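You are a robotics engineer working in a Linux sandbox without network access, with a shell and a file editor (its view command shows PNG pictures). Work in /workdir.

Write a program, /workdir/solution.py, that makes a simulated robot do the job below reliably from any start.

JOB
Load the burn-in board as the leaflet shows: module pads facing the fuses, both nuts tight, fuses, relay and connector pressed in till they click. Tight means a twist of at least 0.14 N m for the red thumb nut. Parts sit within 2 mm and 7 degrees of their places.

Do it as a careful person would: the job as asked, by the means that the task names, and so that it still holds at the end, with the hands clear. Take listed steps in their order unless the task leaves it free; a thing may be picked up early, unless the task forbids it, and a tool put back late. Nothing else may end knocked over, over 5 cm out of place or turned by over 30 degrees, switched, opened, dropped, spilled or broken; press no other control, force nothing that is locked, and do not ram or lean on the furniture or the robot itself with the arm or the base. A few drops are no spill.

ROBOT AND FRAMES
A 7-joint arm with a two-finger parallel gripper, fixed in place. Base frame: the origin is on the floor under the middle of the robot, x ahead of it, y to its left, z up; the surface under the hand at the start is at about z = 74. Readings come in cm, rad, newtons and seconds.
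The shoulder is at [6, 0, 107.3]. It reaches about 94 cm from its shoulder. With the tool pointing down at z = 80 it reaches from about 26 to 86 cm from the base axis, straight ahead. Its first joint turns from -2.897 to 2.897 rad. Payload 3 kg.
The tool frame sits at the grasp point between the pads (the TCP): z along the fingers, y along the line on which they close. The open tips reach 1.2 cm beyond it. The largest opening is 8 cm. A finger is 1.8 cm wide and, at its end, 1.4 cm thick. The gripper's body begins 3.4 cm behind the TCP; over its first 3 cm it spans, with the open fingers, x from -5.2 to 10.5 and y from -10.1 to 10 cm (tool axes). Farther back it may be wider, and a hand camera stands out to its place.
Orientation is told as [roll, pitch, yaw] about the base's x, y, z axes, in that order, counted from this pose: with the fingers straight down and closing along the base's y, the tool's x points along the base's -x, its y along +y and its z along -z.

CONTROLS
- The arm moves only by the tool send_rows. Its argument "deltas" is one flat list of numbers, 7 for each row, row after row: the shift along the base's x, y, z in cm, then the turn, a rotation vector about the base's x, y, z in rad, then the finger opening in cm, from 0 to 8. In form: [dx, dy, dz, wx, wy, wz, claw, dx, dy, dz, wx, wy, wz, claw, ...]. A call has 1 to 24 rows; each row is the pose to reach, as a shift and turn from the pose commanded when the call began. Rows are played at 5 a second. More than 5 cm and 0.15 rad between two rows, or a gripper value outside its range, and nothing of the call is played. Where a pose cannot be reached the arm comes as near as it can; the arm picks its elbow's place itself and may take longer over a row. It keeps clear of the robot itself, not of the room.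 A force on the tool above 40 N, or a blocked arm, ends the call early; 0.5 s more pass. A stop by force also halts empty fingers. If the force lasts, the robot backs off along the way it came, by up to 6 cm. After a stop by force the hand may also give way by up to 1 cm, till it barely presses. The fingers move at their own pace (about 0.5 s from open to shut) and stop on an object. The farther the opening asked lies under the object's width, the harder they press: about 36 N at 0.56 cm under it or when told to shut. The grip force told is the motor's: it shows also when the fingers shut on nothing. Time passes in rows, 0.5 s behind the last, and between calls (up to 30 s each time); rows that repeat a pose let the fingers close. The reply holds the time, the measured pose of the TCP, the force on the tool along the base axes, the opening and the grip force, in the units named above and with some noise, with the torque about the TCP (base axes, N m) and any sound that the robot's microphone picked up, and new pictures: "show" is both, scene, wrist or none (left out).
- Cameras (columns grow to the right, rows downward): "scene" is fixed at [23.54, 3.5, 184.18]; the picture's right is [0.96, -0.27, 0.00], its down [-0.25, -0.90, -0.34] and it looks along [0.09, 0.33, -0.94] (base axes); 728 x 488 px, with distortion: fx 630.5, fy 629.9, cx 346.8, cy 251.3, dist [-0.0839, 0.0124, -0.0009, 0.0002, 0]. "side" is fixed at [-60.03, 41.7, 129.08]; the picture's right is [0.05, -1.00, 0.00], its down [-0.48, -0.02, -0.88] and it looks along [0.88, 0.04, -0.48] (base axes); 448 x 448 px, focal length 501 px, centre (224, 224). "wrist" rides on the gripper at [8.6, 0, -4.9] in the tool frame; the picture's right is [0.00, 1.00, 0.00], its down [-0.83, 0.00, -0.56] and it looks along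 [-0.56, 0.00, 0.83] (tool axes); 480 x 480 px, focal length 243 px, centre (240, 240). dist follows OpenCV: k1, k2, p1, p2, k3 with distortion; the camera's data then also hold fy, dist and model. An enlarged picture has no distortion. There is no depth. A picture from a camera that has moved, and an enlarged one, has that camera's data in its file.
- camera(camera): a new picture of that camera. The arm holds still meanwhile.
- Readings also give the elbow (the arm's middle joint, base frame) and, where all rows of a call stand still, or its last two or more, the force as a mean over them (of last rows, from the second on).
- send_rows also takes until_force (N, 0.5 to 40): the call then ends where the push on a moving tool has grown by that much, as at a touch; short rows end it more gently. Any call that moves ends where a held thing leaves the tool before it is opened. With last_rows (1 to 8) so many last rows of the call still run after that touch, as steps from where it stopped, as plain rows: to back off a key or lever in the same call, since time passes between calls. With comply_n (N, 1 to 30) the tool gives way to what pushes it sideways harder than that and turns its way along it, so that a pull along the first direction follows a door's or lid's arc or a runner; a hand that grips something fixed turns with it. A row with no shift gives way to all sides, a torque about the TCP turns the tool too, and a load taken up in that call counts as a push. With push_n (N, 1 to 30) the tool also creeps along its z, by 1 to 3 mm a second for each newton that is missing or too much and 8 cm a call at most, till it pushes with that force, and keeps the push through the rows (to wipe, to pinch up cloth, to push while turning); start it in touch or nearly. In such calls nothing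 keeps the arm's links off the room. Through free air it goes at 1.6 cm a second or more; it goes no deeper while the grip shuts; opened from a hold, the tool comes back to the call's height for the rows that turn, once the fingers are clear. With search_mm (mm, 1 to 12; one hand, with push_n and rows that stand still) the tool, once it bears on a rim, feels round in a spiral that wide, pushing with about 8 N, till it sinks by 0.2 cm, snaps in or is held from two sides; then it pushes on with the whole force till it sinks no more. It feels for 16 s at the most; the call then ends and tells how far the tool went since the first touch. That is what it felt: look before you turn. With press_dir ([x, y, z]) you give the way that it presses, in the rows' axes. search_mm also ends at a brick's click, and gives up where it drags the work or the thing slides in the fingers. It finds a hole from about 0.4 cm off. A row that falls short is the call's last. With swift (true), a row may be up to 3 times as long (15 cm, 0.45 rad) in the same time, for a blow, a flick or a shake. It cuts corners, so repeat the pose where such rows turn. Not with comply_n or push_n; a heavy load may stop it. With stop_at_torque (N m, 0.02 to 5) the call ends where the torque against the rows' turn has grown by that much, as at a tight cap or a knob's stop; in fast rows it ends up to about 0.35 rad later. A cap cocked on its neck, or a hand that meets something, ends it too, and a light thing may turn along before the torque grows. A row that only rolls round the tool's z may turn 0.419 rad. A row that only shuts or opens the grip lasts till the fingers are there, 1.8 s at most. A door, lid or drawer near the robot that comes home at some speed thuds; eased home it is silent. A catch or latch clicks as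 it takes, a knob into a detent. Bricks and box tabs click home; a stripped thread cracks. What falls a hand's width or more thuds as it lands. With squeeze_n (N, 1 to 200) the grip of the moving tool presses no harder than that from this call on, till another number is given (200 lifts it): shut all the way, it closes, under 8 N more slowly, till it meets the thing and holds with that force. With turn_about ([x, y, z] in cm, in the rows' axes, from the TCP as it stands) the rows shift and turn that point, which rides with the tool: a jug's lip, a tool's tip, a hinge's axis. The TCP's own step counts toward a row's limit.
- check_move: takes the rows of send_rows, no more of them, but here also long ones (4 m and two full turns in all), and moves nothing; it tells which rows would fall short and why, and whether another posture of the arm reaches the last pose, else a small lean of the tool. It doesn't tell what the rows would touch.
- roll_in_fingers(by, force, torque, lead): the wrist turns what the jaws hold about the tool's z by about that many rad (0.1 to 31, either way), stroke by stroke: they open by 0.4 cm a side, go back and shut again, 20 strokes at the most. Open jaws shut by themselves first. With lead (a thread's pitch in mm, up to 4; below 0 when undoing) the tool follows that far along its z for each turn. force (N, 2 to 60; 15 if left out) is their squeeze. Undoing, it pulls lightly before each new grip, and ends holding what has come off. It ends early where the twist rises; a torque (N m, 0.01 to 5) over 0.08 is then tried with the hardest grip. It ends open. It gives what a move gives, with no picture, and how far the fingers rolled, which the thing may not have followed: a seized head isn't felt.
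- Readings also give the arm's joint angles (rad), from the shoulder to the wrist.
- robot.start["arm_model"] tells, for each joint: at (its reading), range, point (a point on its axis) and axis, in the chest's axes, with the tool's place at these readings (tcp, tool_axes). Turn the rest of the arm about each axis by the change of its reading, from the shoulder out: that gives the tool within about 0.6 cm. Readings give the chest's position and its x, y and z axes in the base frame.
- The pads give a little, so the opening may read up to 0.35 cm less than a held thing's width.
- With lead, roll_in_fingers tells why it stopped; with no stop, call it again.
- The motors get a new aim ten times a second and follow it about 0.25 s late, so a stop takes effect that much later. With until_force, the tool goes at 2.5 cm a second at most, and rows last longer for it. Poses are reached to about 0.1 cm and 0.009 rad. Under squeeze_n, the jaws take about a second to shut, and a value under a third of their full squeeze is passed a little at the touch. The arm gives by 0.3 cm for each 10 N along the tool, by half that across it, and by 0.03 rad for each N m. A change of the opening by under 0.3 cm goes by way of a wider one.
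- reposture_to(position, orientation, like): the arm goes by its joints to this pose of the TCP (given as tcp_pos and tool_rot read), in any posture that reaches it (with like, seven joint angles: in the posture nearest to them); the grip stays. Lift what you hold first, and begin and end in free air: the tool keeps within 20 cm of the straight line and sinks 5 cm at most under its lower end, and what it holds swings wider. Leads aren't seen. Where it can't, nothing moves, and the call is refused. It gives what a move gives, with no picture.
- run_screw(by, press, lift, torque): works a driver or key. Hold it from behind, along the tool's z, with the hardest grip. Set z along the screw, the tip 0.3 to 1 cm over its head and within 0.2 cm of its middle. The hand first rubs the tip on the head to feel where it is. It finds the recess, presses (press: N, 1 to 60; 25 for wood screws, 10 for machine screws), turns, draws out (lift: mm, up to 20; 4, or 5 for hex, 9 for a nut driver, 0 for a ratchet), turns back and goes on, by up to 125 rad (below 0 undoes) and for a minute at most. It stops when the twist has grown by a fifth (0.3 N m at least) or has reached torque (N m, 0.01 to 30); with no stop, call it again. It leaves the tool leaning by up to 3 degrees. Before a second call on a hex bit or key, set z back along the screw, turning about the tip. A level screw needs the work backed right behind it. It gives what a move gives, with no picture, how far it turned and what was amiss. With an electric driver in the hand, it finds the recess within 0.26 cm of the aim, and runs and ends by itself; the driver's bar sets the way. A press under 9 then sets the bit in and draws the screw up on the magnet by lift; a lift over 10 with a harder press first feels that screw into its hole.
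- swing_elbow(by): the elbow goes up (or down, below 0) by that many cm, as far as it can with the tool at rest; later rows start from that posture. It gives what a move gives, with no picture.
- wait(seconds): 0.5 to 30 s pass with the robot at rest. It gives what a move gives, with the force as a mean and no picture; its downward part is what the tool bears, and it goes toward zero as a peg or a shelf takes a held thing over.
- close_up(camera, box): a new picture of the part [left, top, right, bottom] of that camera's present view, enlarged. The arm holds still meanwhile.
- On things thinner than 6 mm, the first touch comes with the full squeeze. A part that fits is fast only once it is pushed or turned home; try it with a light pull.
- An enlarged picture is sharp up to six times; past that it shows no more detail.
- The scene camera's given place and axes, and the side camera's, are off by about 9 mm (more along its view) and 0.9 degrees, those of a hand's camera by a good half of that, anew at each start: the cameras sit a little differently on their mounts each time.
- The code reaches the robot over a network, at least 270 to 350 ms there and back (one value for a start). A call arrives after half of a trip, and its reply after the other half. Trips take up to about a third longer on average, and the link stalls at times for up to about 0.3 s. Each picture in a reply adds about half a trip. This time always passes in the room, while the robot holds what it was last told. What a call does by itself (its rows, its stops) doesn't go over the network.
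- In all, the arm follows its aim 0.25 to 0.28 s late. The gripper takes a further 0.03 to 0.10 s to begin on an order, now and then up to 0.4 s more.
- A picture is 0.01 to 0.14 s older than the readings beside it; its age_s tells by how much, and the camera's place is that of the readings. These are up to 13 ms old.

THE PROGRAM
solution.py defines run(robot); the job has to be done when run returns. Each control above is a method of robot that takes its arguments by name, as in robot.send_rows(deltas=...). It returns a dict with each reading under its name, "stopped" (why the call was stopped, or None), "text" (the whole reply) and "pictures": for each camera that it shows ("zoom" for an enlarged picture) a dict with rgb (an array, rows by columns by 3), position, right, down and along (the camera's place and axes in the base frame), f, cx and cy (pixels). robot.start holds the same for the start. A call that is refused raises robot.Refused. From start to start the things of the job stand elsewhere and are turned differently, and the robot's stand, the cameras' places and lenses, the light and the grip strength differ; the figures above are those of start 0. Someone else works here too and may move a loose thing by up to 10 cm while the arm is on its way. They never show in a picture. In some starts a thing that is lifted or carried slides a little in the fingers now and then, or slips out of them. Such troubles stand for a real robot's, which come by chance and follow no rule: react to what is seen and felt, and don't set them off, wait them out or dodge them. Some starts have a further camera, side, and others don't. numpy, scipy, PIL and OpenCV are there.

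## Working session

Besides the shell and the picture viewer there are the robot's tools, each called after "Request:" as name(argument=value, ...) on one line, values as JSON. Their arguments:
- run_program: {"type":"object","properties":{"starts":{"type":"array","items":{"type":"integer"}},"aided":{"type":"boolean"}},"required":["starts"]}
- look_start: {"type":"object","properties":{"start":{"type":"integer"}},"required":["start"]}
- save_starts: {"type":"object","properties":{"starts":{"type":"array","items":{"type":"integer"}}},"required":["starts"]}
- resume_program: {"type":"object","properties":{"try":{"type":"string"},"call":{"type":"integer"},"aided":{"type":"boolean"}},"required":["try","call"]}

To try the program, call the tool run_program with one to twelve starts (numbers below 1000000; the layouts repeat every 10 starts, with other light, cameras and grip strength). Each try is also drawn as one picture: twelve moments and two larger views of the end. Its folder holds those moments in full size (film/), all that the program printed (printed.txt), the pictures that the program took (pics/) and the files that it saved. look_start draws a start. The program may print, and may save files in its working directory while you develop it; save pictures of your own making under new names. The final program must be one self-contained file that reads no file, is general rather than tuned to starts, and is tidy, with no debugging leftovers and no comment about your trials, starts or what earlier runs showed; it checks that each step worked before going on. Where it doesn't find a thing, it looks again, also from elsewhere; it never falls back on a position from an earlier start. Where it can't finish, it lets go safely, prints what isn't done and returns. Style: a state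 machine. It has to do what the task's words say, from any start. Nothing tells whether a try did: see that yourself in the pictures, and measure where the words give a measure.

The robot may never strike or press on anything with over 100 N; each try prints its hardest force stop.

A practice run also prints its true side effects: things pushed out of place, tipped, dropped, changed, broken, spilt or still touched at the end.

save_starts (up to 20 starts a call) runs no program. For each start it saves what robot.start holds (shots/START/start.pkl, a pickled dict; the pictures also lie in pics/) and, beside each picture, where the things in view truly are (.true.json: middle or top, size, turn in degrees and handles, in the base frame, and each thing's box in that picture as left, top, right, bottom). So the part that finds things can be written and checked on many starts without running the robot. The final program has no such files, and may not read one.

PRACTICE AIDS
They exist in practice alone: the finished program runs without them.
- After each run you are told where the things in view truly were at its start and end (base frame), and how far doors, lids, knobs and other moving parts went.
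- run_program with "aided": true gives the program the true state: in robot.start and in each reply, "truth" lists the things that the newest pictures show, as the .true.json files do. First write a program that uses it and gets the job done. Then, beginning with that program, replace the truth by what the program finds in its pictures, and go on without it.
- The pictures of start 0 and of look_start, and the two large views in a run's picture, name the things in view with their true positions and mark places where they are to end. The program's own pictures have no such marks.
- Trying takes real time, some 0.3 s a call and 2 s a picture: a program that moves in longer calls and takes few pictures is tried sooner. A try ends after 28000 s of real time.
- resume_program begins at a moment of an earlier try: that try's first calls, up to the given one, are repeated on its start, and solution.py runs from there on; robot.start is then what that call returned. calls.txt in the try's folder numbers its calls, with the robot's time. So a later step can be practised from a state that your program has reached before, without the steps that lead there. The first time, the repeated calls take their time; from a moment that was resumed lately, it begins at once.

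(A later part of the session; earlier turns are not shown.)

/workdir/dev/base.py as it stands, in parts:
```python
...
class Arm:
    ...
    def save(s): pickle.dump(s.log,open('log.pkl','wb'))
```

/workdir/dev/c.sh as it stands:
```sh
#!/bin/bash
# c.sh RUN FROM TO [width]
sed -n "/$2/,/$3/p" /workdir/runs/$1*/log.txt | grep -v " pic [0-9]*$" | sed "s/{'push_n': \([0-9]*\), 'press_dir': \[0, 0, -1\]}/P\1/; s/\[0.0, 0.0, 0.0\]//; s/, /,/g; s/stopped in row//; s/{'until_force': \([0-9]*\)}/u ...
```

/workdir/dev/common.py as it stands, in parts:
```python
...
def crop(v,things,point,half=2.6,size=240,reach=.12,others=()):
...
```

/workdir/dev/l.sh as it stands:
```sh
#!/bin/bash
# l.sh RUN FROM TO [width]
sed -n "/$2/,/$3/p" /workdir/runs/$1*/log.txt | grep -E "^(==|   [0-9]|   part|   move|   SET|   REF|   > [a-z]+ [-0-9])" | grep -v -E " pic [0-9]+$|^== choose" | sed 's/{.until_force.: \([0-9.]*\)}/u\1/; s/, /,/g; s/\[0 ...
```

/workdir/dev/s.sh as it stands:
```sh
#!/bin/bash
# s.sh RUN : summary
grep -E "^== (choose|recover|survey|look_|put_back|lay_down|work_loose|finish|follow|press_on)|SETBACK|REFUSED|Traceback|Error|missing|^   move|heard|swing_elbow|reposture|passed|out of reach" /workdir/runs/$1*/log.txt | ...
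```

View /workdir/runs/031_start41/film.png

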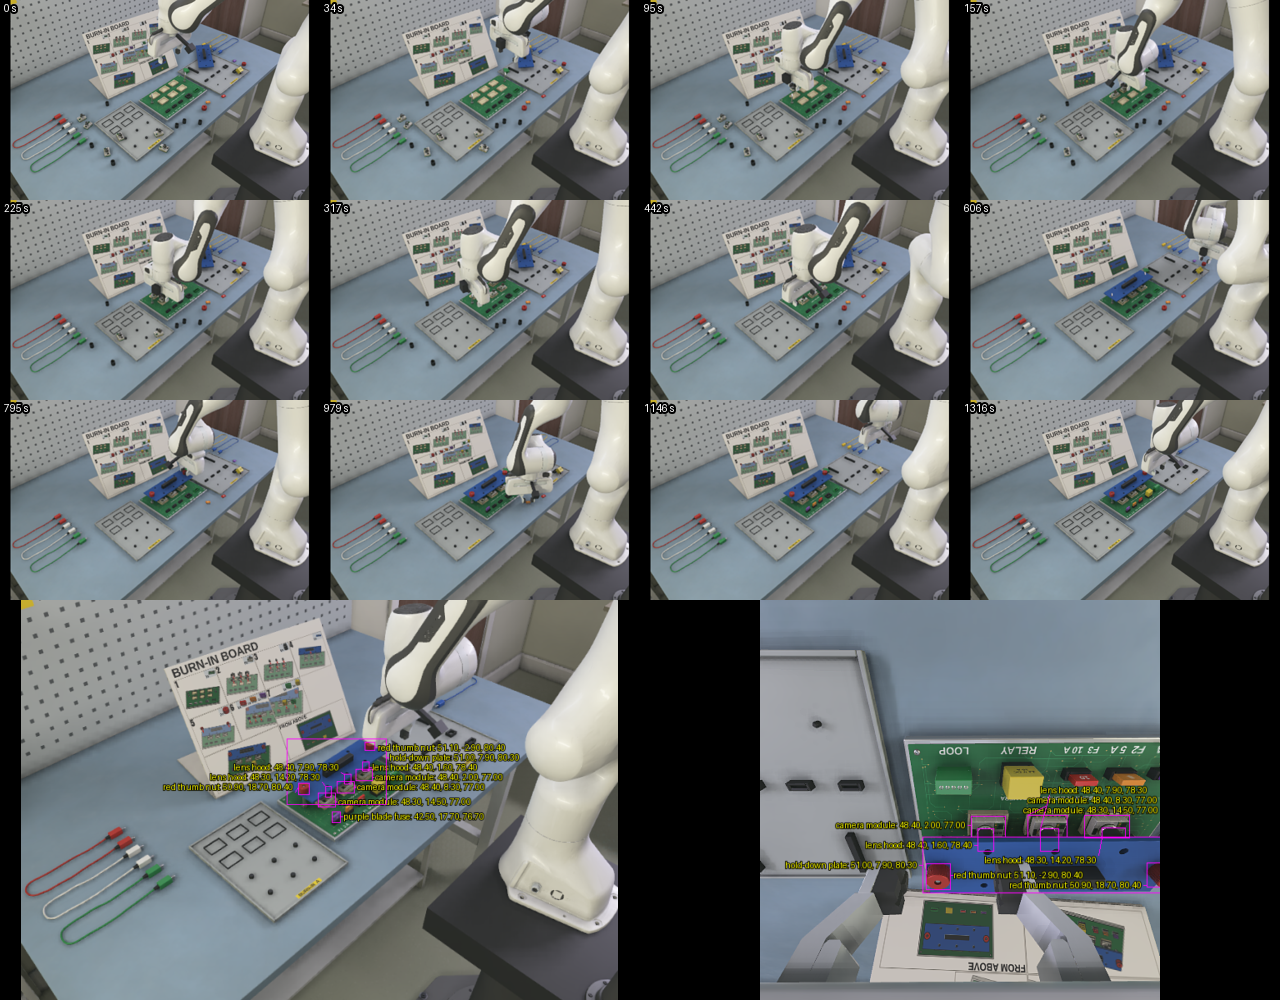

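```bash
cd /workdir && dev/l.sh 031 "== choose @383" "== choose @450" 120; dev/c.sh 031 "== choose @607" "== choose @643" 170
```

```text
== reach_nut @383 running nut 2 down w1033
== run_down @383 running nut 2 down w1033
 t760 r9 yaw 3.3 [10.78,2.78,6.38] F [0.9,-0.0,0.7] w 2.97 Tz 0.01 q7 -3.089 
 t764 r14 [0.02,0.01,-0.06] yaw -4.8 SAT [10.71,2.7,6.29] F [-1.6,-3.1,0.2] w 2.05 Tz 0.0 q7 1.295 
 t768 r13 yaw 4.7 [10.69,2.85,6.28] F [0.6,-0.3,0.6] w 2.95 Tz -0.01 q7 -2.944 
 t772 r14 [0.08,-0.04,-0.05] yaw -4.8 SAT [10.72,2.72,6.21] F [-4.3,-0.3,-0.6] w 2.09 Tz -0.02 q7 1.417 
 t775 r13 yaw 4.8 [10.82,2.77,6.28] F [1.2,-0.4,-0.2] w 2.96 Tz -0.02 q7 -2.929 
 t779 r14 [-0.01,0.02,-0.1] yaw -4.8 SAT [10.76,2.71,6.16] F [-3.5,-2.3,1.0] w 2.06 Tz -0.03 q7 1.438 
 t783 r13 yaw 4.8 [10.79,2.73,6.19] F [-0.6,0.0,-0.4] w 2.96 Tz 0.01 q7 -2.909 
 t786 r14 [0.01,0.05,-0.09] yaw -4.8 SAT [10.75,2.77,6.06] F [-3.8,-2.7,0.5] w 2.12 Tz -0.03 q7 1.447 
 t791 r13 yaw 4.8 [10.77,2.8,6.07] F [1.0,-0.3,-0.2] w 3.0 Tz -0.02 q7 -2.902 
 t794 r14 [0.02,-0.0,-0.06] yaw -4.8 SAT [10.78,2.77,6.01] F [-2.2,-2.4,0.5] w 2.11 Tz -0.02 q7 1.445 
 t798 r13 yaw 4.8 [10.83,2.75,6.05] F [-0.3,-0.3,-0.2] w 3.01 Tz 0.01 q7 -2.899 
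 t802 r14 [-0.02,0.03,-0.1] yaw -4.8 SAT [10.76,2.77,5.87] F [-3.3,-0.1,-0.1] w 2.09 Tz -0.02 q7 1.44 
 t806 r13 yaw 4.8 [10.84,2.86,5.94] F [0.1,0.3,-0.4] w 2.98 Tz -0.02 q7 -2.908 
 t810 r14 [-0.03,-0.04,-0.08] yaw -4.8 SAT [10.8,2.78,5.85] F [-1.5,-0.4,0.3] w 2.09 Tz -0.03 q7 1.449 
 t812 r6 yaw 1.8 [10.82,2.88,5.85] F [0.3,0.1,0.0] w 3.0 Tz -0.01 q7 -0.134 
 > gap 0.016 0.8709677419354839
== tighten @399 running nut 2 down w1177
 t815 r6 yaw 1.8 [10.8,2.72,5.85] F [0.7,-0.3,-0.2] w 3.0 Tz 0.01 q7 -1.768 
 t820 r24 [-0.0,0.05,-0.02] yaw -1.5 {'stop_at_torque': 0.1} [10.78,2.72,5.82] F [-0.0,-4.4,1.8] w 2.07 Tz 0.02 q7 -0.41
 t823 r6 yaw 1.8 [10.75,2.76,5.83] F [0.3,-0.8,0.1] w 2.96 Tz -0.02 q7 -2.014 
 t831 r24 [0.03,0.02,-0.03] yaw -1.5 {'stop_at_torque': 0.1} [10.81,2.73,5.76] F [1.4,-0.2,0.5] w 2.11 Tz -0.02 q7 -0.96
 t832 r1 [10.81,2.72,5.76] F [0.2,0.4,-0.3] w 2.11 Tz 0.06 q7 -0.955 
 t833 r1 [10.81,2.72,5.76] F [-0.2,-0.3,0.7] w 2.11 Tz 0.06 q7 -0.93 
 t834 r1 [10.81,2.72,5.76] F [0.2,0.4,-0.1] w 2.11 Tz 0.05 q7 -0.908 
 t835 r1 [10.81,2.72,5.76] F [0.0,0.5,0.3] w 2.11 Tz 0.07 q7 -0.887 
 t836 r1 [10.81,2.73,5.76] F [0.6,-0.3,0.3] w 2.11 Tz 0.06 q7 -0.864 
 t837 r1 [10.79,2.73,5.76] F [0.5,-0.4,0.0] w 2.11 Tz 0.08 q7 -0.838 
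 t838 r1 [10.79,2.73,5.76] F [0.9,-0.4,-0.1] w 2.1 Tz 0.02 q7 -0.815 
 t839 r1 [10.8,2.73,5.76] F [0.5,-0.2,0.3] w 2.09 Tz 0.02 q7 -0.796 
 t840 r1 [10.81,2.71,5.76] F [-2.3,0.6,0.0] w 2.09 Tz 0.04 q7 -0.773 
 t841 r1 [10.83,2.69,5.76] F [-0.8,-0.6,0.7] w 2.09 Tz 0.06 q7 -0.749 
 t842 r1 [10.82,2.7,5.76] F [-0.0,-0.6,-0.4] w 2.09 Tz 0.05 q7 -0.726 
 t843 r1 [10.82,2.7,5.76] F [-0.2,0.9,0.9] w 2.09 Tz 0.1 q7 -0.71 
 t845 r3 yaw -0.6 [10.84,2.73,5.77] F [0.0,0.5,-0.3] w 2.98 Tz 0.0 q7 -0.148 
 > gap -0.053 0.8
== leave_nut @417 running nut 2 down w1308
 t847 r3 [z3.5] [10.84,2.62,9.25] F [-0.7,0.9,-0.2] w 2.98 
== reach_nut @418 tightening nut 1 w1309
 t850 r6 [-21.63,0.13,-0.92] [-10.9,2.98,8.15] F [-0.0,-0.4,0.6] w 2.98 Tz -0.04 q7 0.394 
 > gap -0.025 0.9305555555555556
 t852 r1 [0.01,-0.08,-0.98] [-10.87,2.84,7.21] F [0.7,0.4,0.4] w 2.98 Tz 0.03 q7 0.396 
 t853 r1 [0.05,-0.03,0.06] [-10.7,2.87,7.35] F [-0.2,-0.2,-0.8] w 2.98 Tz 0.03 q7 0.393 
 t854 r1 [-0.07,-0.05,-0.04] [-10.79,2.77,7.36] F [-0.8,-0.3,-0.3] w 2.98 Tz -0.03 q7 0.394 
 t855 r3 [z-1.26] u4 [-10.8,2.63,6.09] F [0.3,0.4,-0.5] w 2.98 Tz 0.02 q7 0.398 
 t856 r2 [z-0.34] u3 [-10.72,2.75,5.78] F [-0.1,0.6,0.1] w 2.98 Tz 0.0 q7 0.396 
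== run_down @425 tightening nut 1 w1318
== tighten @425 tightening nut 1 w1318
 t858 r6 yaw 1.8 [-10.83,2.71,5.89] F [-0.1,0.2,0.1] w 2.98 Tz 0.0 q7 -1.194 
 t864 r24 [0.02,0.06,-0.08] yaw -1.5 {'stop_at_torque': 0.22} [-10.77,2.72,5.79] F [-2.2,-2.6,2.1] w 2.13 Tz 0.11 q7 0.1
 t867 r6 yaw 1.8 [-10.82,2.71,5.8] F [0.5,0.3,0.0] w 3.01 Tz 0.0 q7 -1.452 
 t873 r24 [0.02,0.06,-0.03] yaw -1.5 {'stop_at_torque': 0.22} [-10.77,2.67,5.74] F [2.7,-3.4,3.8] w 2.07 Tz 0.13 q7 -0.1
 t875 r6 yaw 1.8 [-10.69,2.75,5.72] F [0.0,0.5,0.0] w 2.97 Tz -0.03 q7 -1.717 
 t880 r24 [-0.08,0.03,0.0] yaw -1.5 {'stop_at_torque': 0.22} [-10.78,2.7,5.71] F [0.1,-1.1,0.1] w 2.06 Tz -0.08 q7 -1.00
 t882 r1 [-10.78,2.7,5.71] F [1.2,-1.2,-0.1] w 2.08 Tz 0.14 q7 -0.988 
 t883 r1 [-10.78,2.69,5.7] F [0.3,0.5,-0.8] w 2.08 Tz 0.13 q7 -0.963 
 t884 r1 [-10.78,2.69,5.7] F [-1.2,-0.6,0.3] w 2.08 Tz 0.2 q7 -0.944 
 t885 r1 [-10.78,2.69,5.7] F [-0.9,1.2,-0.4] w 2.08 Tz 0.14 q7 -0.925 
 t886 r1 [-10.78,2.69,5.7] F [-0.6,0.7,-0.2] w 2.08 Tz 0.23 q7 -0.902 
 t888 r5 yaw -1.5 [-10.74,2.7,5.72] F [-0.9,-0.4,-0.2] w 2.96 Tz 0.01 q7 0.405 
 > gap -0.053 0.75
== leave_nut @438 tightening nut 1 w1430
 t890 r3 [z3.5] [-10.74,2.75,9.08] F [0.3,-0.4,-0.3] w 2.96 
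== reach_nut @439 tightening nut 2 w1432
 t893 r8 [21.56,0.12,-0.94] [11.0,2.75,8.04] F [-0.2,-0.2,0.1] w 2.96 Tz -0.02 q7 -0.115 
 > gap -0.061 0.9465648854961832
 t895 r1 [-0.06,0.04,-0.94] [10.8,2.78,7.25] F [0.9,0.4,0.2] w 2.96 Tz 0.02 q7 -0.103 
 t896 r3 [z-1.19] u4 [10.73,2.75,6.15] F [-0.6,0.2,0.0] w 2.96 Tz 0.01 q7 -0.106 
 t898 r3 [z-0.44] u3 [10.73,2.79,5.7] F [-0.3,-0.5,-0.2] w 2.96 Tz 0.04 q7 -0.11 
== run_down @444 tightening nut 2 w1439
== tighten @444 tightening nut 2 w1439
 t900 r6 yaw 1.8 [10.7,2.86,5.69] F [-0.1,-1.0,0.7] w 2.96 Tz -0.02 q7 -1.71 
 t902 r24 [0.07,-0.04,0.04] yaw -1.5 {'stop_at_torque': 0.22} [10.82,2.72,5.65] F [0.3,0.3,0.4] w 2.09 Tz -0.13 q7 -1.57
 t903 r1 [10.81,2.72,5.65] F [0.2,0.4,0.3] w 2.09 Tz 0.22 q7 -1.559 
 t905 r5 yaw -1.6 [10.82,2.73,5.67] F [-0.5,0.1,0.5] w 2.98 Tz -0.02 q7 -0.108 
 > gap -0.041 0.75
== leave_nut @449 tightening nut 2 w1459
 t908 r3 [z3.5] [10.77,2.65,9.18] F [-0.0,-0.2,0.4] w 2.98 
== choose @607 relay w1907
== inspect @607 connector w1907
 608 t1194 r8 [16.45,21.81,2.87] yaw -0.2 -> [20.16,14.53,11.35] F [0.2,-0.2,0.1] w 7.99 
 610 t1197 r5 [-1.54,-6.82,-5.01] -> [18.56,7.85,6.4] F [-0.1,-0.5,0.0] w 7.99 
 part [18.58,7.77,-0.3] tilt 93.0 share 0.91 0.05 0.082
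 move lay_down cost 3.12 lean [30,30] area 0.23 tool [18.5,7.69,1.38] [47.74,-12.69,1.0]
 cpu 11.6
== pick @611 connector w1924
 612 t1214 r20 [-0.05,-0.09,0.19] yaw -1.9 -> [18.39,7.76,6.45] F [-0.0,-0.3,0.0] w 3.67 
 613 t1215 r3 [0.0,0.0,-2.09] -> [18.42,7.78,4.34] F [0.4,-0.3,0.0] w 3.67 
 614 t1216 r2 [0.03,-0.03,-1.47] -> [18.46,7.77,2.8] F [0.4,-0.4,-0.2] w 3.67 
 615 t1218 r1 [0.03,-0.05,0.11] -> [18.55,7.65,3.03] F [0.4,-0.1,0.5] w 3.67 
 616 t1219 r3 [0.0,0.0,-1.34] u4 -> [18.58,7.65,1.72] F [0.4,0.4,-0.1] w 3.67 
 617 t1220 r2 [0.0,0.0,-0.38] u3 -> [18.53,7.64,1.31] F [0.4,0.6,0.0] w 3.67 
 618 t1221 r1 -> [18.52,7.63,1.31] F [0.0,-0.1,-0.1] w 2.92 
 619 t1223 r3 [0.0,0.0,2.0] -> [18.49,7.55,3.34] F [-0.3,-0.7,0.9] w 2.91 
== lay_down @619 connector w1940
 620 t1228 r20 [13.13,-9.17,1.23] yaw 1.9 -> [31.63,-1.56,4.67] F [1.2,-0.0,-0.3] w 2.91 
 621 t1232 r20 [14.59,-10.19,0.0] yaw 2.2 -> [35.46,-4.26,4.55] F [-0.7,0.1,-0.1] w 0.0 Q [-1.5,0.5,0.8,2.6,0.5,-0.2,-1.9] 7: the held thing left the tool 
 SETBACK the part has slipped out of the fingers
 part [18.58,7.77,-0.3] tilt 93.0 share 0.91 0.05 0.082 board 0.66 [0.14 0.21]
 > connector: the part has slipped out of the fingers
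== recover @621 connector w1948
 622 t1233 r1 {'squeeze_n': 200} -> [35.42,-4.24,4.55] F [0.4,0.0,-0.0] w 0.0 Q [-1.5,0.5,0.8,2.6,0.5,-0.2,-1.9] 
 623 t1236 r6 [0.0,0.0,4.0] u10 -> [35.46,-4.27,8.5] F [0.6,-0.4,0.9] w 0.0 Q [-1.6,0.4,0.9,2.6,0.5,-0.0,-1.8] 
== look_nearby @623 connector w1951
 624 t1237 swing_elbow {'by': 20} -> [35.51,-4.28,8.5] F [-0.1,-0.6,0.3] w 0.0 Q [-1.4,0.3,0.8,2.6,1.0,0.0,-2.2] {'out of reach,approached as far as the arm can': 'row 1'
 625 t1241 r13 [-0.53,1.2,18.58] yaw -1.2 -> [34.89,-3.12,27.06] F [0.0,0.3,0.1] w 8.0 
== choose @627 connector w1957
== inspect @627 connector w1957
 628 t1244 r6 [0.08,12.88,-15.75] -> [34.84,10.1,11.29] F [1.0,-0.1,-0.7] w 8.0 
 630 t1246 r3 [-3.21,-6.28,-4.99] -> [31.9,3.55,6.49] F [0.0,1.2,-0.8] w 8.0 
 part [31.78,3.63,-0.25] tilt 90.0 share 0.99 0.00 0.037
 move lay_down cost 6.14 lean [48,39] area 0.5 tool [31.73,4.7,1.15] [48.39,-13.88,1.04]
== pick @631 connector w1965
 632 t1253 r11 [-0.07,1.11,-2.19] yaw 0.5 -> [31.72,4.6,4.26] F [-0.7,0.4,0.0] w 3.67 
 633 t1254 r2 [0.01,0.03,-1.52] -> [31.7,4.6,2.67] F [-0.8,0.3,1.0] w 3.67 
 634 t1255 r1 [0.03,0.07,0.01] -> [31.78,4.67,2.67] F [0.3,0.3,-0.3] w 3.67 
 635 t1257 r3 [0.0,0.0,-1.22] u4 -> [31.76,4.74,1.5] F [0.5,0.4,0.5] w 3.67 
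 636 t1258 r3 [0.0,0.0,-0.4] u3 -> [31.74,4.72,1.07] F [-0.4,0.0,1.5] w 3.67 
 637 t1260 r1 -> [31.73,4.71,1.06] F [0.3,-0.4,0.1] w 2.91 
 638 t1261 r3 [0.0,0.0,2.0] -> [31.77,4.75,2.98] F [0.8,-0.0,0.2] w 2.91 
== lay_down @638 connector w1976
 639 t1266 r19 [16.59,-18.57,0.49] yaw 0.4 -> [48.33,-13.81,3.58] F [0.1,-0.7,-0.9] w 2.91 Q [-2.2,0.9,1.0,2.3,-0.2,0.5,-1.7] 
 640 t1268 r5 [0.02,0.01,-2.03] u3 -> [48.34,-13.81,1.56] F [-0.1,0.7,0.2] w 2.91 Q [-2.2,1.0,1.0,2.3,-0.2,0.4,-1.7] 
 641 t1270 r16 [0.0,0.0,-1.5] u2 -> [48.4,-13.69,1.02] F [-0.2,-0.3,0.3] w 2.91 Q [-2.2,1.0,0.9,2.3,-0.2,0.4,-1.7] 8: TOUCH 
 642 t1271 r1 -> [48.31,-13.77,1.0] F [-0.1,0.1,0.3] w 3.59 Q [-2.2,1.0,0.9,2.3,-0.2,0.4,-1.7] 
 643 t1273 r5 [0.0,0.0,5.5] -> [48.39,-13.76,6.57] F [-0.4,0.0,0.4] w 3.59 Q [-2.3,0.9,1.1,2.4,-0.2,0.5,-1.7] 
 part [47.78,-12.59,-0.13] tilt 2.9 share 0.99 0.00 0.037 board 0.66 [0.14 0.21]
== choose @643 connector w1988
```

Request:
run_program(starts=[45])

```text
start 45: the program ran to its end; ended at 1171 s after 629 calls; force stops 0; side effects: none; picture: runs/032_start45/film.png
truly, at the start (base frame, cm): camera module middle [16.2, 51.7, 75.3], turned -6.0 degrees; lens hood middle [33.4, 73.0, 74.9], turned -131.0 degrees; camera module middle [-4.4, 72.0, 75.3], turned -96.0 degrees; lens hood middle [6.2, 71.8, 75.4], turned 149.0 degrees; camera module middle [25.5, 74.5, 75.8], turned -45.0 degrees; lens hood middle [24.5, 47.5, 74.9], turned 80.0 degrees; camera module middle [1.1, 81.7, 75.3], turned 1.0 degrees; lens hood middle [21.5, 43.3, 74.9], turned 15.0 degrees; camera module middle [-1.4, 63.4, 75.3], turned 33.0 degrees; lens hood middle [6.9, 59.5, 74.9], turned 105.0 degrees; camera module middle [28.5, 84.0, 75.3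], turned 19.0 degrees; lens hood middle [12.6, 72.8, 75.4], turned 134.0 degrees; hold-down plate middle [66.3, 33.2, 76.5], turned 111.0 degrees; red thumb nut middle [62.8, 15.5, 74.7], turned -103.0 degrees; red thumb nut middle [47.3, 23.7, 75.2], turned -78.0 degrees; purple blade fuse middle [46.7, 17.7, 74.3], turned 149.0 degrees
truly, at the end (base frame, cm): camera module middle [43.2, 53.3, 77.0], turned -45.0 degrees; lens hood middle [35.4, 53.8, 78.3], turned -102.0 degrees; camera module middle [30.9, 58.4, 77.0], turned -45.0 degrees; camera module middle [38.9, 57.6, 77.0], turned -45.0 degrees; lens hood middle [31.1, 58.2, 78.3], turned 111.0 degrees; camera module middle [35.2, 54.0, 77.0], turned -45.0 degrees; lens hood middle [43.5, 53.0, 78.4], turned 14.0 degrees; camera module middle [34.5, 62.1, 77.0], turned -45.0 degrees; lens hood middle [39.8, 49.4, 78.3], turned 105.0 degrees; camera module middle [39.6, 49.6, 77.0], turned -45.0 degrees; hold-down plate middle [37.3, 55.5, 80.3], turned 135.0 degrees; red thumb nut middle [29.7, 63.2, 80.4], turned 54.0 degrees; red thumb nut middle [44.9, 47.9, 80.4], turned 17.0 degrees; purple blade fuse middle [24.4, 56.5, 76.7], turned -45.0 degrees; orange blade fuse middle [27.2, 53.7, 76.7], turned -45.0 degrees; red blade fuse middle [30.0, 50.9, 76.7], turned -45.0 degrees
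gap 0.61 0.872093023255814
gap 0.019 0.8064516129032258
gap 0.573 0.9190751445086706
gap 0.024 0.84375
gap 0.023 0.85625
gap 0.006 0.98
gap 0.017 0.7987012987012987
gap 0.005 0.8986486486486487
gap 0.021 0.832258064516129
real 1761 sim 1170.4 calls 629 pics 122 done 24
```

```bash
cd /workdir; dev/s.sh 032 130 | grep -v "^== choose\|move carry cost 0\.[01]"
```

```text
== survey @19 w29
 missing []
 95 t183 swing_elbow {'by': 20} -> [-36.64,-20.6,11.76] F [0.6,0.4,-0.9] w 7.98 Q [1.4,0.6,0.3,1.8,-0.3,0.8,-2.7] {'out of reach,a
 117 t224 swing_elbow {'by': 20} -> [-6.53,0.07,7.55] F [-0.5,-0.2,-0.3] w 2.69 Q [1.5,0.6,-0.3,1.9,0.3,0.7,1.8] {'out of reach,ap
 122 t237 swing_elbow {'by': 20} -> [-39.0,-9.18,11.78] F [0.1,0.4,-0.3] w 7.97 Q [1.4,0.9,0.4,1.3,-0.4,1.0,-2.9] {'out of reach,a
 move carry cost 1.16 lean [9,9] area 0.85
 move lay_down cost 7.1 lean [27,27] area 0.3
== lay_down @151 module 6 w327
 move swing_upright cost 0 lean [0,90] area 0.39
 456 t870 r5 {'push_n': 8,'press_dir': [0,0,-1],'search_mm': 4} -> err [-0.01,-0.16,0.04] F [0.2,0.6,7.3] w 1.77 stopped in row 5:
 move swing_upright cost 0 lean [0,90] area 0.39
 491 t929 r5 {'push_n': 8,'press_dir': [0,0,-1],'search_mm': 4} -> err [-0.06,-0.04,0.11] F [0.4,0.7,7.2] w 1.77 stopped in row 5:
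 move lay_down cost 0.76 lean [2,0] area 0.33
== lay_down @508 red fuse w1420
 move swing_upright cost 0 lean [0,90] area 0.39
 544 t1016 r5 {'push_n': 8,'press_dir': [0,0,-1],'search_mm': 4} -> err [-0.06,-0.09,0.08] F [0.1,-0.3,7.4] w 1.78 stopped in row 
 move lay_down cost 0.0 lean [0,0] area 1.57
== lay_down @559 relay w1570
 move lay_down cost 5.36 lean [28,51] area 0.69
== lay_down @576 relay w1600
 600 t1128 r5 P22 -> err [-0.04,0.03,-0.03] F [2.3,-8.0,20.0] w 2.55 {'heard': 'snap'}
 623 t1161 r8 [0.0,0.0,-1.42] {'until_force': 5} -> err [0.01,-0.01,0.03] F [-0.5,0.4,-0.5] w 2.94 stopped in row 8: TOUCH {'heard
== finish @627 w1758
```

```bash
cd /workdir; ls runs | tail -3; grep -c "snap'" runs/032*/log.txt; grep -A3 "^== verify" runs/032*/log.txt | grep "   part" | tail -6; dev/l.sh 032 "== tighten.*running" "== inspect.*purple" 120 | grep -E "^==|Tz -?0\.[1-9]|gap"
```

```text
030_start68
031_start41
032_start45
5
   part [-0.03, 2.82, 4.84] tilt 0.0 share 0.93 [-0.03  0.02  0.  ] board 0.9 [ 0.14 -0.15]
   part [-9.81, -5.59, 1.17] tilt 0.0 share 1.0 [-0.01  0.01  0.  ] board 0.89 [ 0.1  -0.12]
   part [-5.87, -5.54, 1.17] tilt 0.0 share 1.0 [-0.07  0.06  0.  ] board 0.99 [ 0.09 -0.12]
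   part [-1.87, -5.56, 1.17] tilt 0.0 share 1.0 [-0.07  0.04  0.  ] board 0.99 [ 0.12 -0.14]
   part [3.54, -5.49, 1.66] tilt 0.0 share 0.62 [-0.06  0.11  0.  ] board 0.89 [ 0.1  -0.16]
   part [9.19, -5.62, 1.35] tilt 0.0 share 0.96 [-0.01 -0.02  0.  ] board 0.88 [ 0.13 -0.15]
== tighten @392 running nut 2 down w1022
 t757 r1 [10.85,2.77,5.88] F [0.5,-0.2,0.7] w 2.1 Tz 0.13 q7 -1.62 
 > gap 0.023 0.85625
== leave_nut @397 running nut 2 down w1039
== reach_nut @398 tightening nut 1 w1041
 > gap 0.006 0.98
== run_down @403 tightening nut 1 w1048
== tighten @403 tightening nut 1 w1048
 t784 r1 [-10.78,2.77,5.72] F [0.1,0.3,-0.4] w 2.07 Tz 0.17 q7 -0.993 
 t785 r1 [-10.78,2.77,5.72] F [1.6,-3.7,1.2] w 2.07 Tz 0.25 q7 -0.97 
 > gap 0.017 0.7987012987012987
== leave_nut @411 tightening nut 1 w1109
== reach_nut @412 tightening nut 2 w1111
 > gap 0.005 0.8986486486486487
== run_down @417 tightening nut 2 w1118
== tighten @417 tightening nut 2 w1118
 t801 r1 [10.8,2.8,5.77] F [0.2,-0.4,-0.5] w 2.08 Tz 0.28 q7 -1.595 
 > gap 0.021 0.832258064516129
== leave_nut @422 tightening nut 2 w1134
== inspect @423 purple fuse w1136
```

View /workdir/runs/032_start45/film.png

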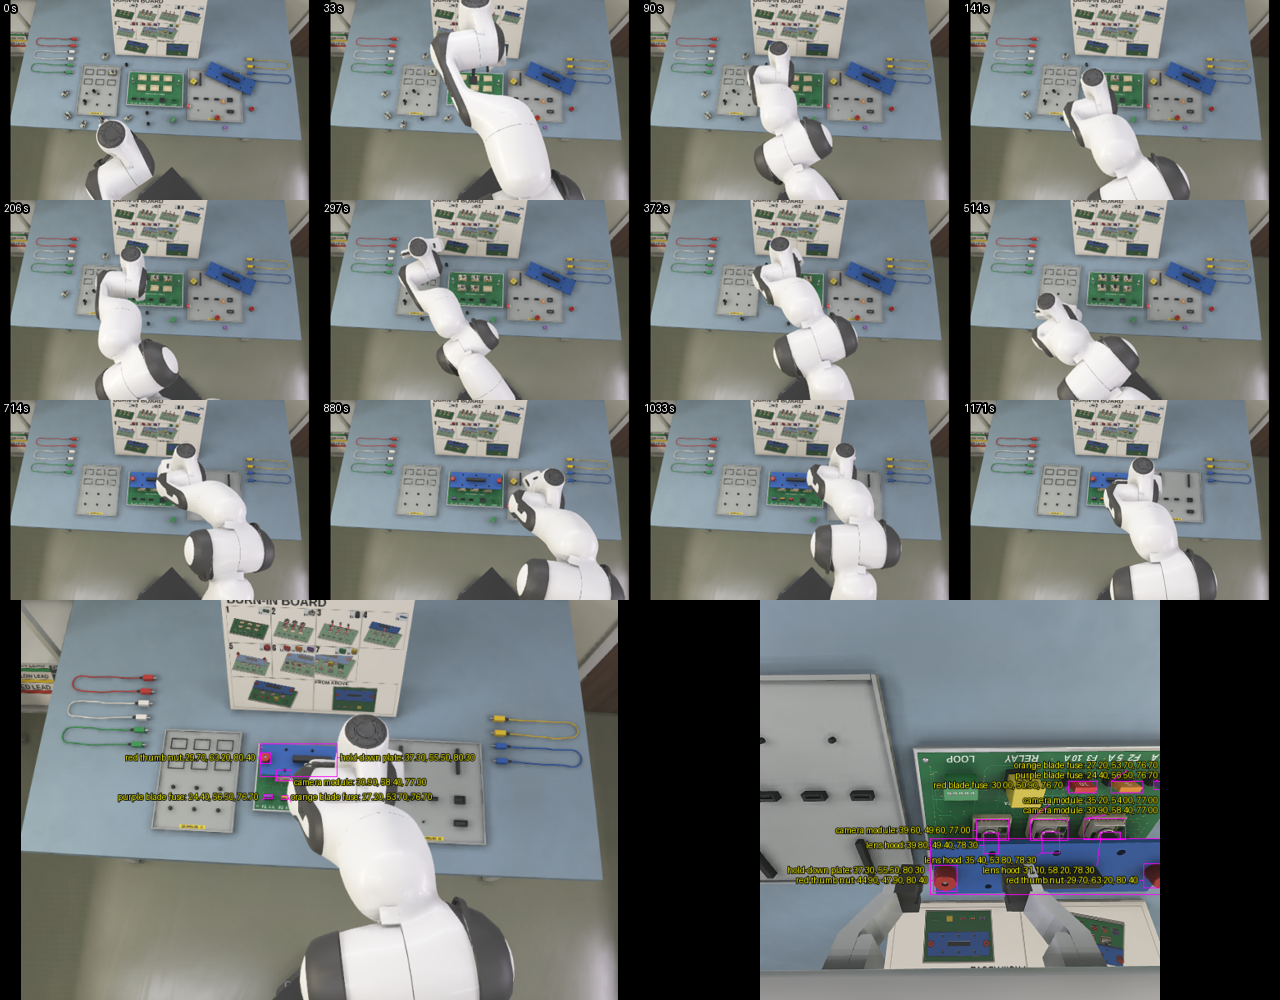

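Request:
run_program(starts=[43])

```text
start 43: the program ran to its end; ended at 1300 s after 709 calls; force stops 0; side effects: none; picture: runs/033_start43/film.png
truly, at the start (base frame, cm): camera module middle [78.7, 5.9, 75.3], turned 63.0 degrees; lens hood middle [59.1, -4.5, 75.4], turned -13.0 degrees; camera module middle [63.6, -8.8, 75.8], turned 86.0 degrees; lens hood middle [52.1, -0.2, 74.9], turned -16.0 degrees; camera module middle [72.1, 13.1, 75.3], turned 140.0 degrees; lens hood middle [58.6, 9.4, 74.9], turned -86.0 degrees; camera module middle [45.0, -6.1, 75.3], turned 144.0 degrees; lens hood middle [81.5, -1.5, 74.9], turned 3.0 degrees; camera module middle [86.4, -11.5, 75.3], turned -85.0 degrees; lens hood middle [39.0, -11.7, 74.9], turned 65.0 degrees; camera module middle [41.9, -15.3, 75.3], turned -132.0 degrees; lens hood middle [68.4, -24.1, 74.7], turned -37.0 degrees; hold-down plate middle [25.9, -58.6, 76.0], turned -31.0 degrees; red thumb nut middle [38.5, -50.4, 75.2], turned -144.0 degrees; red thumb nut middle [34.2, -23.5, 74.7], turned -89.0 degrees; purple blade fuse middle [36.5, -19.6, 74.3], turned -37.0 degrees
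truly, at the end (base frame, cm): camera module middle [50.6, -24.7, 77.0], turned -135.0 degrees; lens hood middle [50.3, -25.0, 78.3], turned -14.0 degrees; camera module middle [55.0, -20.4, 77.0], turned -135.0 degrees; lens hood middle [54.8, -20.7, 78.3], turned 15.0 degrees; camera module middle [49.9, -32.7, 77.0], turned -135.0 degrees; lens hood middle [54.1, -28.6, 78.3], turned -117.0 degrees; camera module middle [54.3, -28.4, 77.0], turned -135.0 degrees; lens hood middle [58.4, -24.2, 78.3], turned 33.0 degrees; camera module middle [46.2, -29.1, 77.0], turned -135.0 degrees; lens hood middle [49.7, -33.0, 78.4], turned 64.0 degrees; camera module middle [58.6, -24.0, 77.0], turned -135.0 degrees; lens hood middle [46.0, -29.4, 78.3], turned -108.0 degrees; hold-down plate middle [52.2, -26.9, 80.3], turned 45.0 degrees; red thumb nut middle [59.8, -19.2, 80.4], turned 128.0 degrees; red thumb nut middle [44.5, -34.4, 80.4], turned -13.0 degrees; purple blade fuse middle [53.2, -14.0, 76.7], turned -135.0 degrees
module 2: the part has slipped out of the fingers
hood 1: the part has slipped out of the fingers
gap 0.583 0.8614457831325302
gap -0.004 0.725925925925926
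gap 0.539 0.8343558282208589
gap -0.003 0.8148148148148148
gap -0.004 0.7941176470588235
gap 0.012 0.9866666666666667
gap -0.013 0.7737226277372263
gap -0.045 0.958904109589041
gap -0.041 0.7553956834532374
orange fuse: the fingers closed to 0.00 cm, not on the part
relay: the part has slipped out of the fingers
real 2085 sim 1299.4 calls 709 pics 163 done 24
```

```bash
cd /workdir; dev/s.sh 033 130 | grep -v "^== choose\|move carry cost 0\.[01]\|swing_elbow"; grep -c "snap'" runs/033*/log.txt; dev/l.sh 033 "== tighten.*running" "== inspect.*purple" 120 | grep -E "^== tighten|r1 .*Tz -?0\.[2-9]"
```

```text
 17 t25 reposture_to like: [-0.36,0.08,-0.05,2.25,-0.53,1.08,0.7]} -> [2.39,-1.42,21.55] F [0.4,-0.5,-0.1] w 8.01 Q [-0.3,0.1,-0.1
== survey @21 w33
 missing []
 SETBACK the part has slipped out of the fingers
== recover @65 module 2 w124
== look_at_slot @67 module 2 w127
== look_nearby @69 module 2 w130
 move carry cost 0.99 lean [14,6] area 0.92
 move carry cost 0.91 lean [6,6] area 0.62
 SETBACK the part has slipped out of the fingers
== recover @184 hood 1 w341
== look_nearby @186 hood 1 w343
== survey @189 hood 1 w347
 missing []
 move lay_down cost 5.04 lean [39,31] area 0.53
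== lay_down @309 hood 6 w605
 move swing_upright cost 0 lean [0,90] area 0.39
 495 t906 r5 {'push_n': 8,'press_dir': [0,0,-1],'search_mm': 4} -> err [0.06,-0.0,0.08] F [-1.2,-1.3,7.1] w 1.79 stopped in row 5:
 move lay_down cost 2.71 lean [18,1] area 0.05
 SETBACK the fingers closed to 0.00 cm,not on the part
== recover @508 orange fuse w1484
== look_nearby @510 orange fuse w1487
 move lay_down cost 4.47 lean [33,30] area 0.15
== lay_down @523 orange fuse w1542
 move lay_down cost 2.83 lean [30,30] area 0.28
== lay_down @539 orange fuse w1571
 move swing_upright cost 0 lean [0,90] area 0.39
 575 t1065 r5 P12 -> err [0.01,0.06,-0.02] F [-0.2,-1.6,7.8] w 1.76 {'heard': 'snap'}
 move lay_down cost 4.65 lean [21,30] area 0.51
== lay_down @589 red fuse w1708
 move swing_upright cost 0 lean [0,90] area 0.39
 625 t1156 r5 {'push_n': 8,'press_dir': [0,0,-1],'search_mm': 4} -> err [-0.03,-0.02,0.1] F [0.3,0.2,7.2] w 1.75 stopped in row 5:
 SETBACK the part has slipped out of the fingers
== recover @642 relay w1865
== look_nearby @644 relay w1867
== survey @647 relay w1872
 missing []
 move carry cost 0.91 lean [45,0] area 2.78
 682 t1255 r5 P12 -> err [0.05,-0.05,0.21] F [0.9,-3.6,10.0] w 1.94 {'heard': 'snap'}
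 703 t1290 r7 [0.0,0.0,-1.39] {'until_force': 5} -> err [-0.0,-0.04,0.03] F [-0.8,0.1,-0.5] w 2.9 stopped in row 7: TOUCH {'heard'
== finish @707 w2082
5
== tighten @424 running nut 2 down w1192
== tighten @445 tightening nut 1 w1278
 t834 r1 [-10.81,2.72,5.8] F [-0.3,1.1,-0.1] w 2.08 Tz 0.21 q7 -0.178 
 t834 r1 [-10.81,2.72,5.8] F [1.1,-0.1,-0.5] w 2.08 Tz 0.2 q7 -0.159 
 t836 r1 [-10.81,2.72,5.8] F [-0.6,1.1,-0.5] w 2.08 Tz 0.24 q7 -0.134 
== tighten @461 tightening nut 2 w1346
 t852 r1 [10.79,2.73,5.76] F [-0.2,0.9,0.4] w 2.09 Tz 0.31 q7 -1.655 
```

```bash
cd /workdir && dev/c.sh 033 "== insert @67" "== finish" 150 | head -40; dev/c.sh 033 "== inspect @499" "== recover @508" 150; python3 - <<'EOF'
from PIL import Image
im=Image.open('runs/033_start43/film.png'); im.crop((0,600,1280,1000)).save('pics/a.png')
EOF
```

```text
== insert @677 relay w1950
 678 t1242 r3 [-0.05,-0.11,-1.27] u5 -> err [0.06,-0.1,0.94] F [-0.1,-0.4,0.0] w 1.94 
 679 t1243 r1 [-0.04,0.07,0.06] -> err [0.03,-0.01,1.07] F [0.9,0.2,0.0] w 1.94 
 680 t1245 r7 [0.0,0.0,-1.27] u5 -> err [0.04,0.03,0.87] F [0.7,-2.1,1.0] w 1.94 3: TOUCH 
 681 t1254 r5 {'push_n': 8,'press_dir': [0,0,-1],'search_mm': 4} -> err [0.07,-0.06,0.46] F [-0.5,-1.8,7.1] w 1.94 5: it sank and bears again,or is he
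== press @681 relay w2006
 682 t1255 r5 P12 -> err [0.05,-0.05,0.21] F [0.9,-3.6,10.0] w 1.94 {'heard': 'snap'}
 683 t1257 r5 P1 -> err [0.05,-0.05,0.21] F [0.7,-0.6,2.4] w 1.94 
 684 t1259 r1 -> [3.64,-5.64,2.87] F [-0.0,-0.2,0.5] w 2.63 
 685 t1260 r5 [0.0,0.0,5.5] -> [3.56,-5.66,8.3] F [0.1,-0.1,-0.7] w 2.63 
== verify @685 relay w2025
 part [3.42,-5.64,1.66] tilt 0.0 share 0.5 [-0.18 -0.04 0. ] board 0.82 [0.08 0.07]
== choose @686 relay w2027
== inspect @686 connector w2028
 687 t1264 r7 [21.76,-8.89,2.99] yaw 0.5 -> [25.49,-14.63,11.3] F [0.8,0.4,-0.4] w 7.98 
 689 t1266 r4 [6.78,-4.28,-4.95] -> [32.17,-18.84,6.52] F [0.5,0.1,0.4] w 7.98 
 part [32.17,-18.81,-0.12] tilt 0.0 share 0.92 0.02 0.009
 move carry cost 0.0 lean [0,0] area 2.13 tool [32.17,-18.81,0.83] [9.2,-5.6,2.3]
== pick @690 connector w2037
 691 t1270 r2 [-0.01,0.03,-1.8] -> [32.09,-18.77,4.74] F [0.3,0.6,0.1] w 3.72 
 692 t1271 r2 [0.02,-0.01,-1.52] -> [32.13,-18.74,3.15] F [0.1,1.2,0.9] w 3.72 
 693 t1272 r1 [0.03,-0.05,0.02] -> [32.19,-18.83,3.16] F [-0.2,-0.6,-0.2] w 3.72 
 694 t1274 r5 [0.0,0.0,-2.03] u4 -> [32.24,-18.82,1.06] F [0.2,-0.1,-0.1] w 3.72 
 695 t1275 r2 [0.0,0.0,-0.28] u3 -> [32.14,-18.89,0.87] F [-0.4,0.6,-0.6] w 3.72 
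 696 t1276 r1 -> [32.14,-18.89,0.87] F [-0.2,-0.0,-0.3] w 2.9 
 697 t1278 r3 [0.0,0.0,2.0] -> [32.1,-18.89,2.83] F [0.4,0.3,-0.8] w 2.9 
== carry @697 connector w2045
 698 t1282 r16 [-23.01,13.33,3.29] yaw -2.1 -> [9.11,-5.64,6.02] F [0.2,-0.6,-0.2] w 2.9 
 699 t1283 r4 [0.0,0.0,-1.5] u5 -> [9.21,-5.51,4.58] F [-0.5,-0.1,0.6] w 2.9 
 part [9.21,-5.64,3.62] tilt 0.3 share 1.0 4 1.00 [-0. -0.02 -0.01] [ 0.001 0.004 -0. ] board 0.65 [0.07 0.1 ]
== insert @700 connector w2056
 701 t1286 r3 [-0.02,0.02,-1.1] u5 -> err [-0.04,-0.05,1.07] F [0.4,-0.7,0.3] w 2.9 
 702 t1287 r1 [0.03,0.04,0.06] -> err [0.01,-0.0,1.19] F [-0.3,-0.3,0.2] w 2.9 
 703 t1290 r7 [0.0,0.0,-1.39] u5 -> err [-0.0,-0.04,0.03] F [-0.8,0.1,-0.5] w 2.9 7: TOUCH {'heard': 'snap'}
== press @703 connector w2065
 704 t1291 r5 P1 -> err [-0.0,-0.03,0.03] F [-1.1,-3.8,1.6] w 2.9 
 705 t1293 r1 -> [9.19,-5.57,2.36] F [-0.3,-0.1,-0.1] w 3.62 
 706 t1295 r5 [0.0,0.0,5.5] -> [9.25,-5.54,7.96] F [0.2,0.4,0.5] w 3.62 
== verify @706 connector w2080
 part [9.2,-5.63,1.35] tilt 0.0 share 1.0 [-0. -0.03 0. ] board 0.79 [0.06 0.07]
== inspect @499 orange fuse w1466
 500 t915 r8 [26.4,12.31,1.58] -> [16.65,6.92,9.97] F [-0.1,0.2,-0.1] w 7.95 
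 502 t917 r3 [-0.37,-6.99,-0.94] -> [16.27,0.08,9.25] F [-0.1,0.3,0.9] w 7.95 
 part [16.55,-0.09,-0.34] tilt 102.9 share 0.81 0.35 0.315
 move lay_down cost 2.71 lean [18,1] area 0.05 tool [16.58,-0.18,0.74] [47.96,-12.18,-0.15]
== pick @503 orange fuse w1475
 504 t924 r16 [0.31,-0.14,-5.32] yaw 1.6 -> [16.61,-0.23,3.86] F [-0.2,-0.4,0.2] w 3.16 
 505 t926 r2 [-0.01,0.02,-1.5] -> [16.66,-0.18,2.37] F [-0.8,0.4,-0.3] w 3.16 
 506 t927 r3 [0.0,0.0,-1.32] u4 -> [16.69,-0.14,0.99] F [0.7,-0.4,-0.2] w 3.16 
 507 t928 r2 [0.0,0.0,-0.29] u3 -> [16.65,-0.19,0.76] F [-0.4,0.8,0.6] w 3.16 
 508 t929 r1 -> [16.64,-0.19,0.76] F [-0.1,-0.2,0.1] w 0.0 
 SETBACK the fingers closed to 0.00 cm,not on the part
 > orange fuse: the fingers closed to 0.00 cm,not on the part
== recover @508 orange fuse w1484
```

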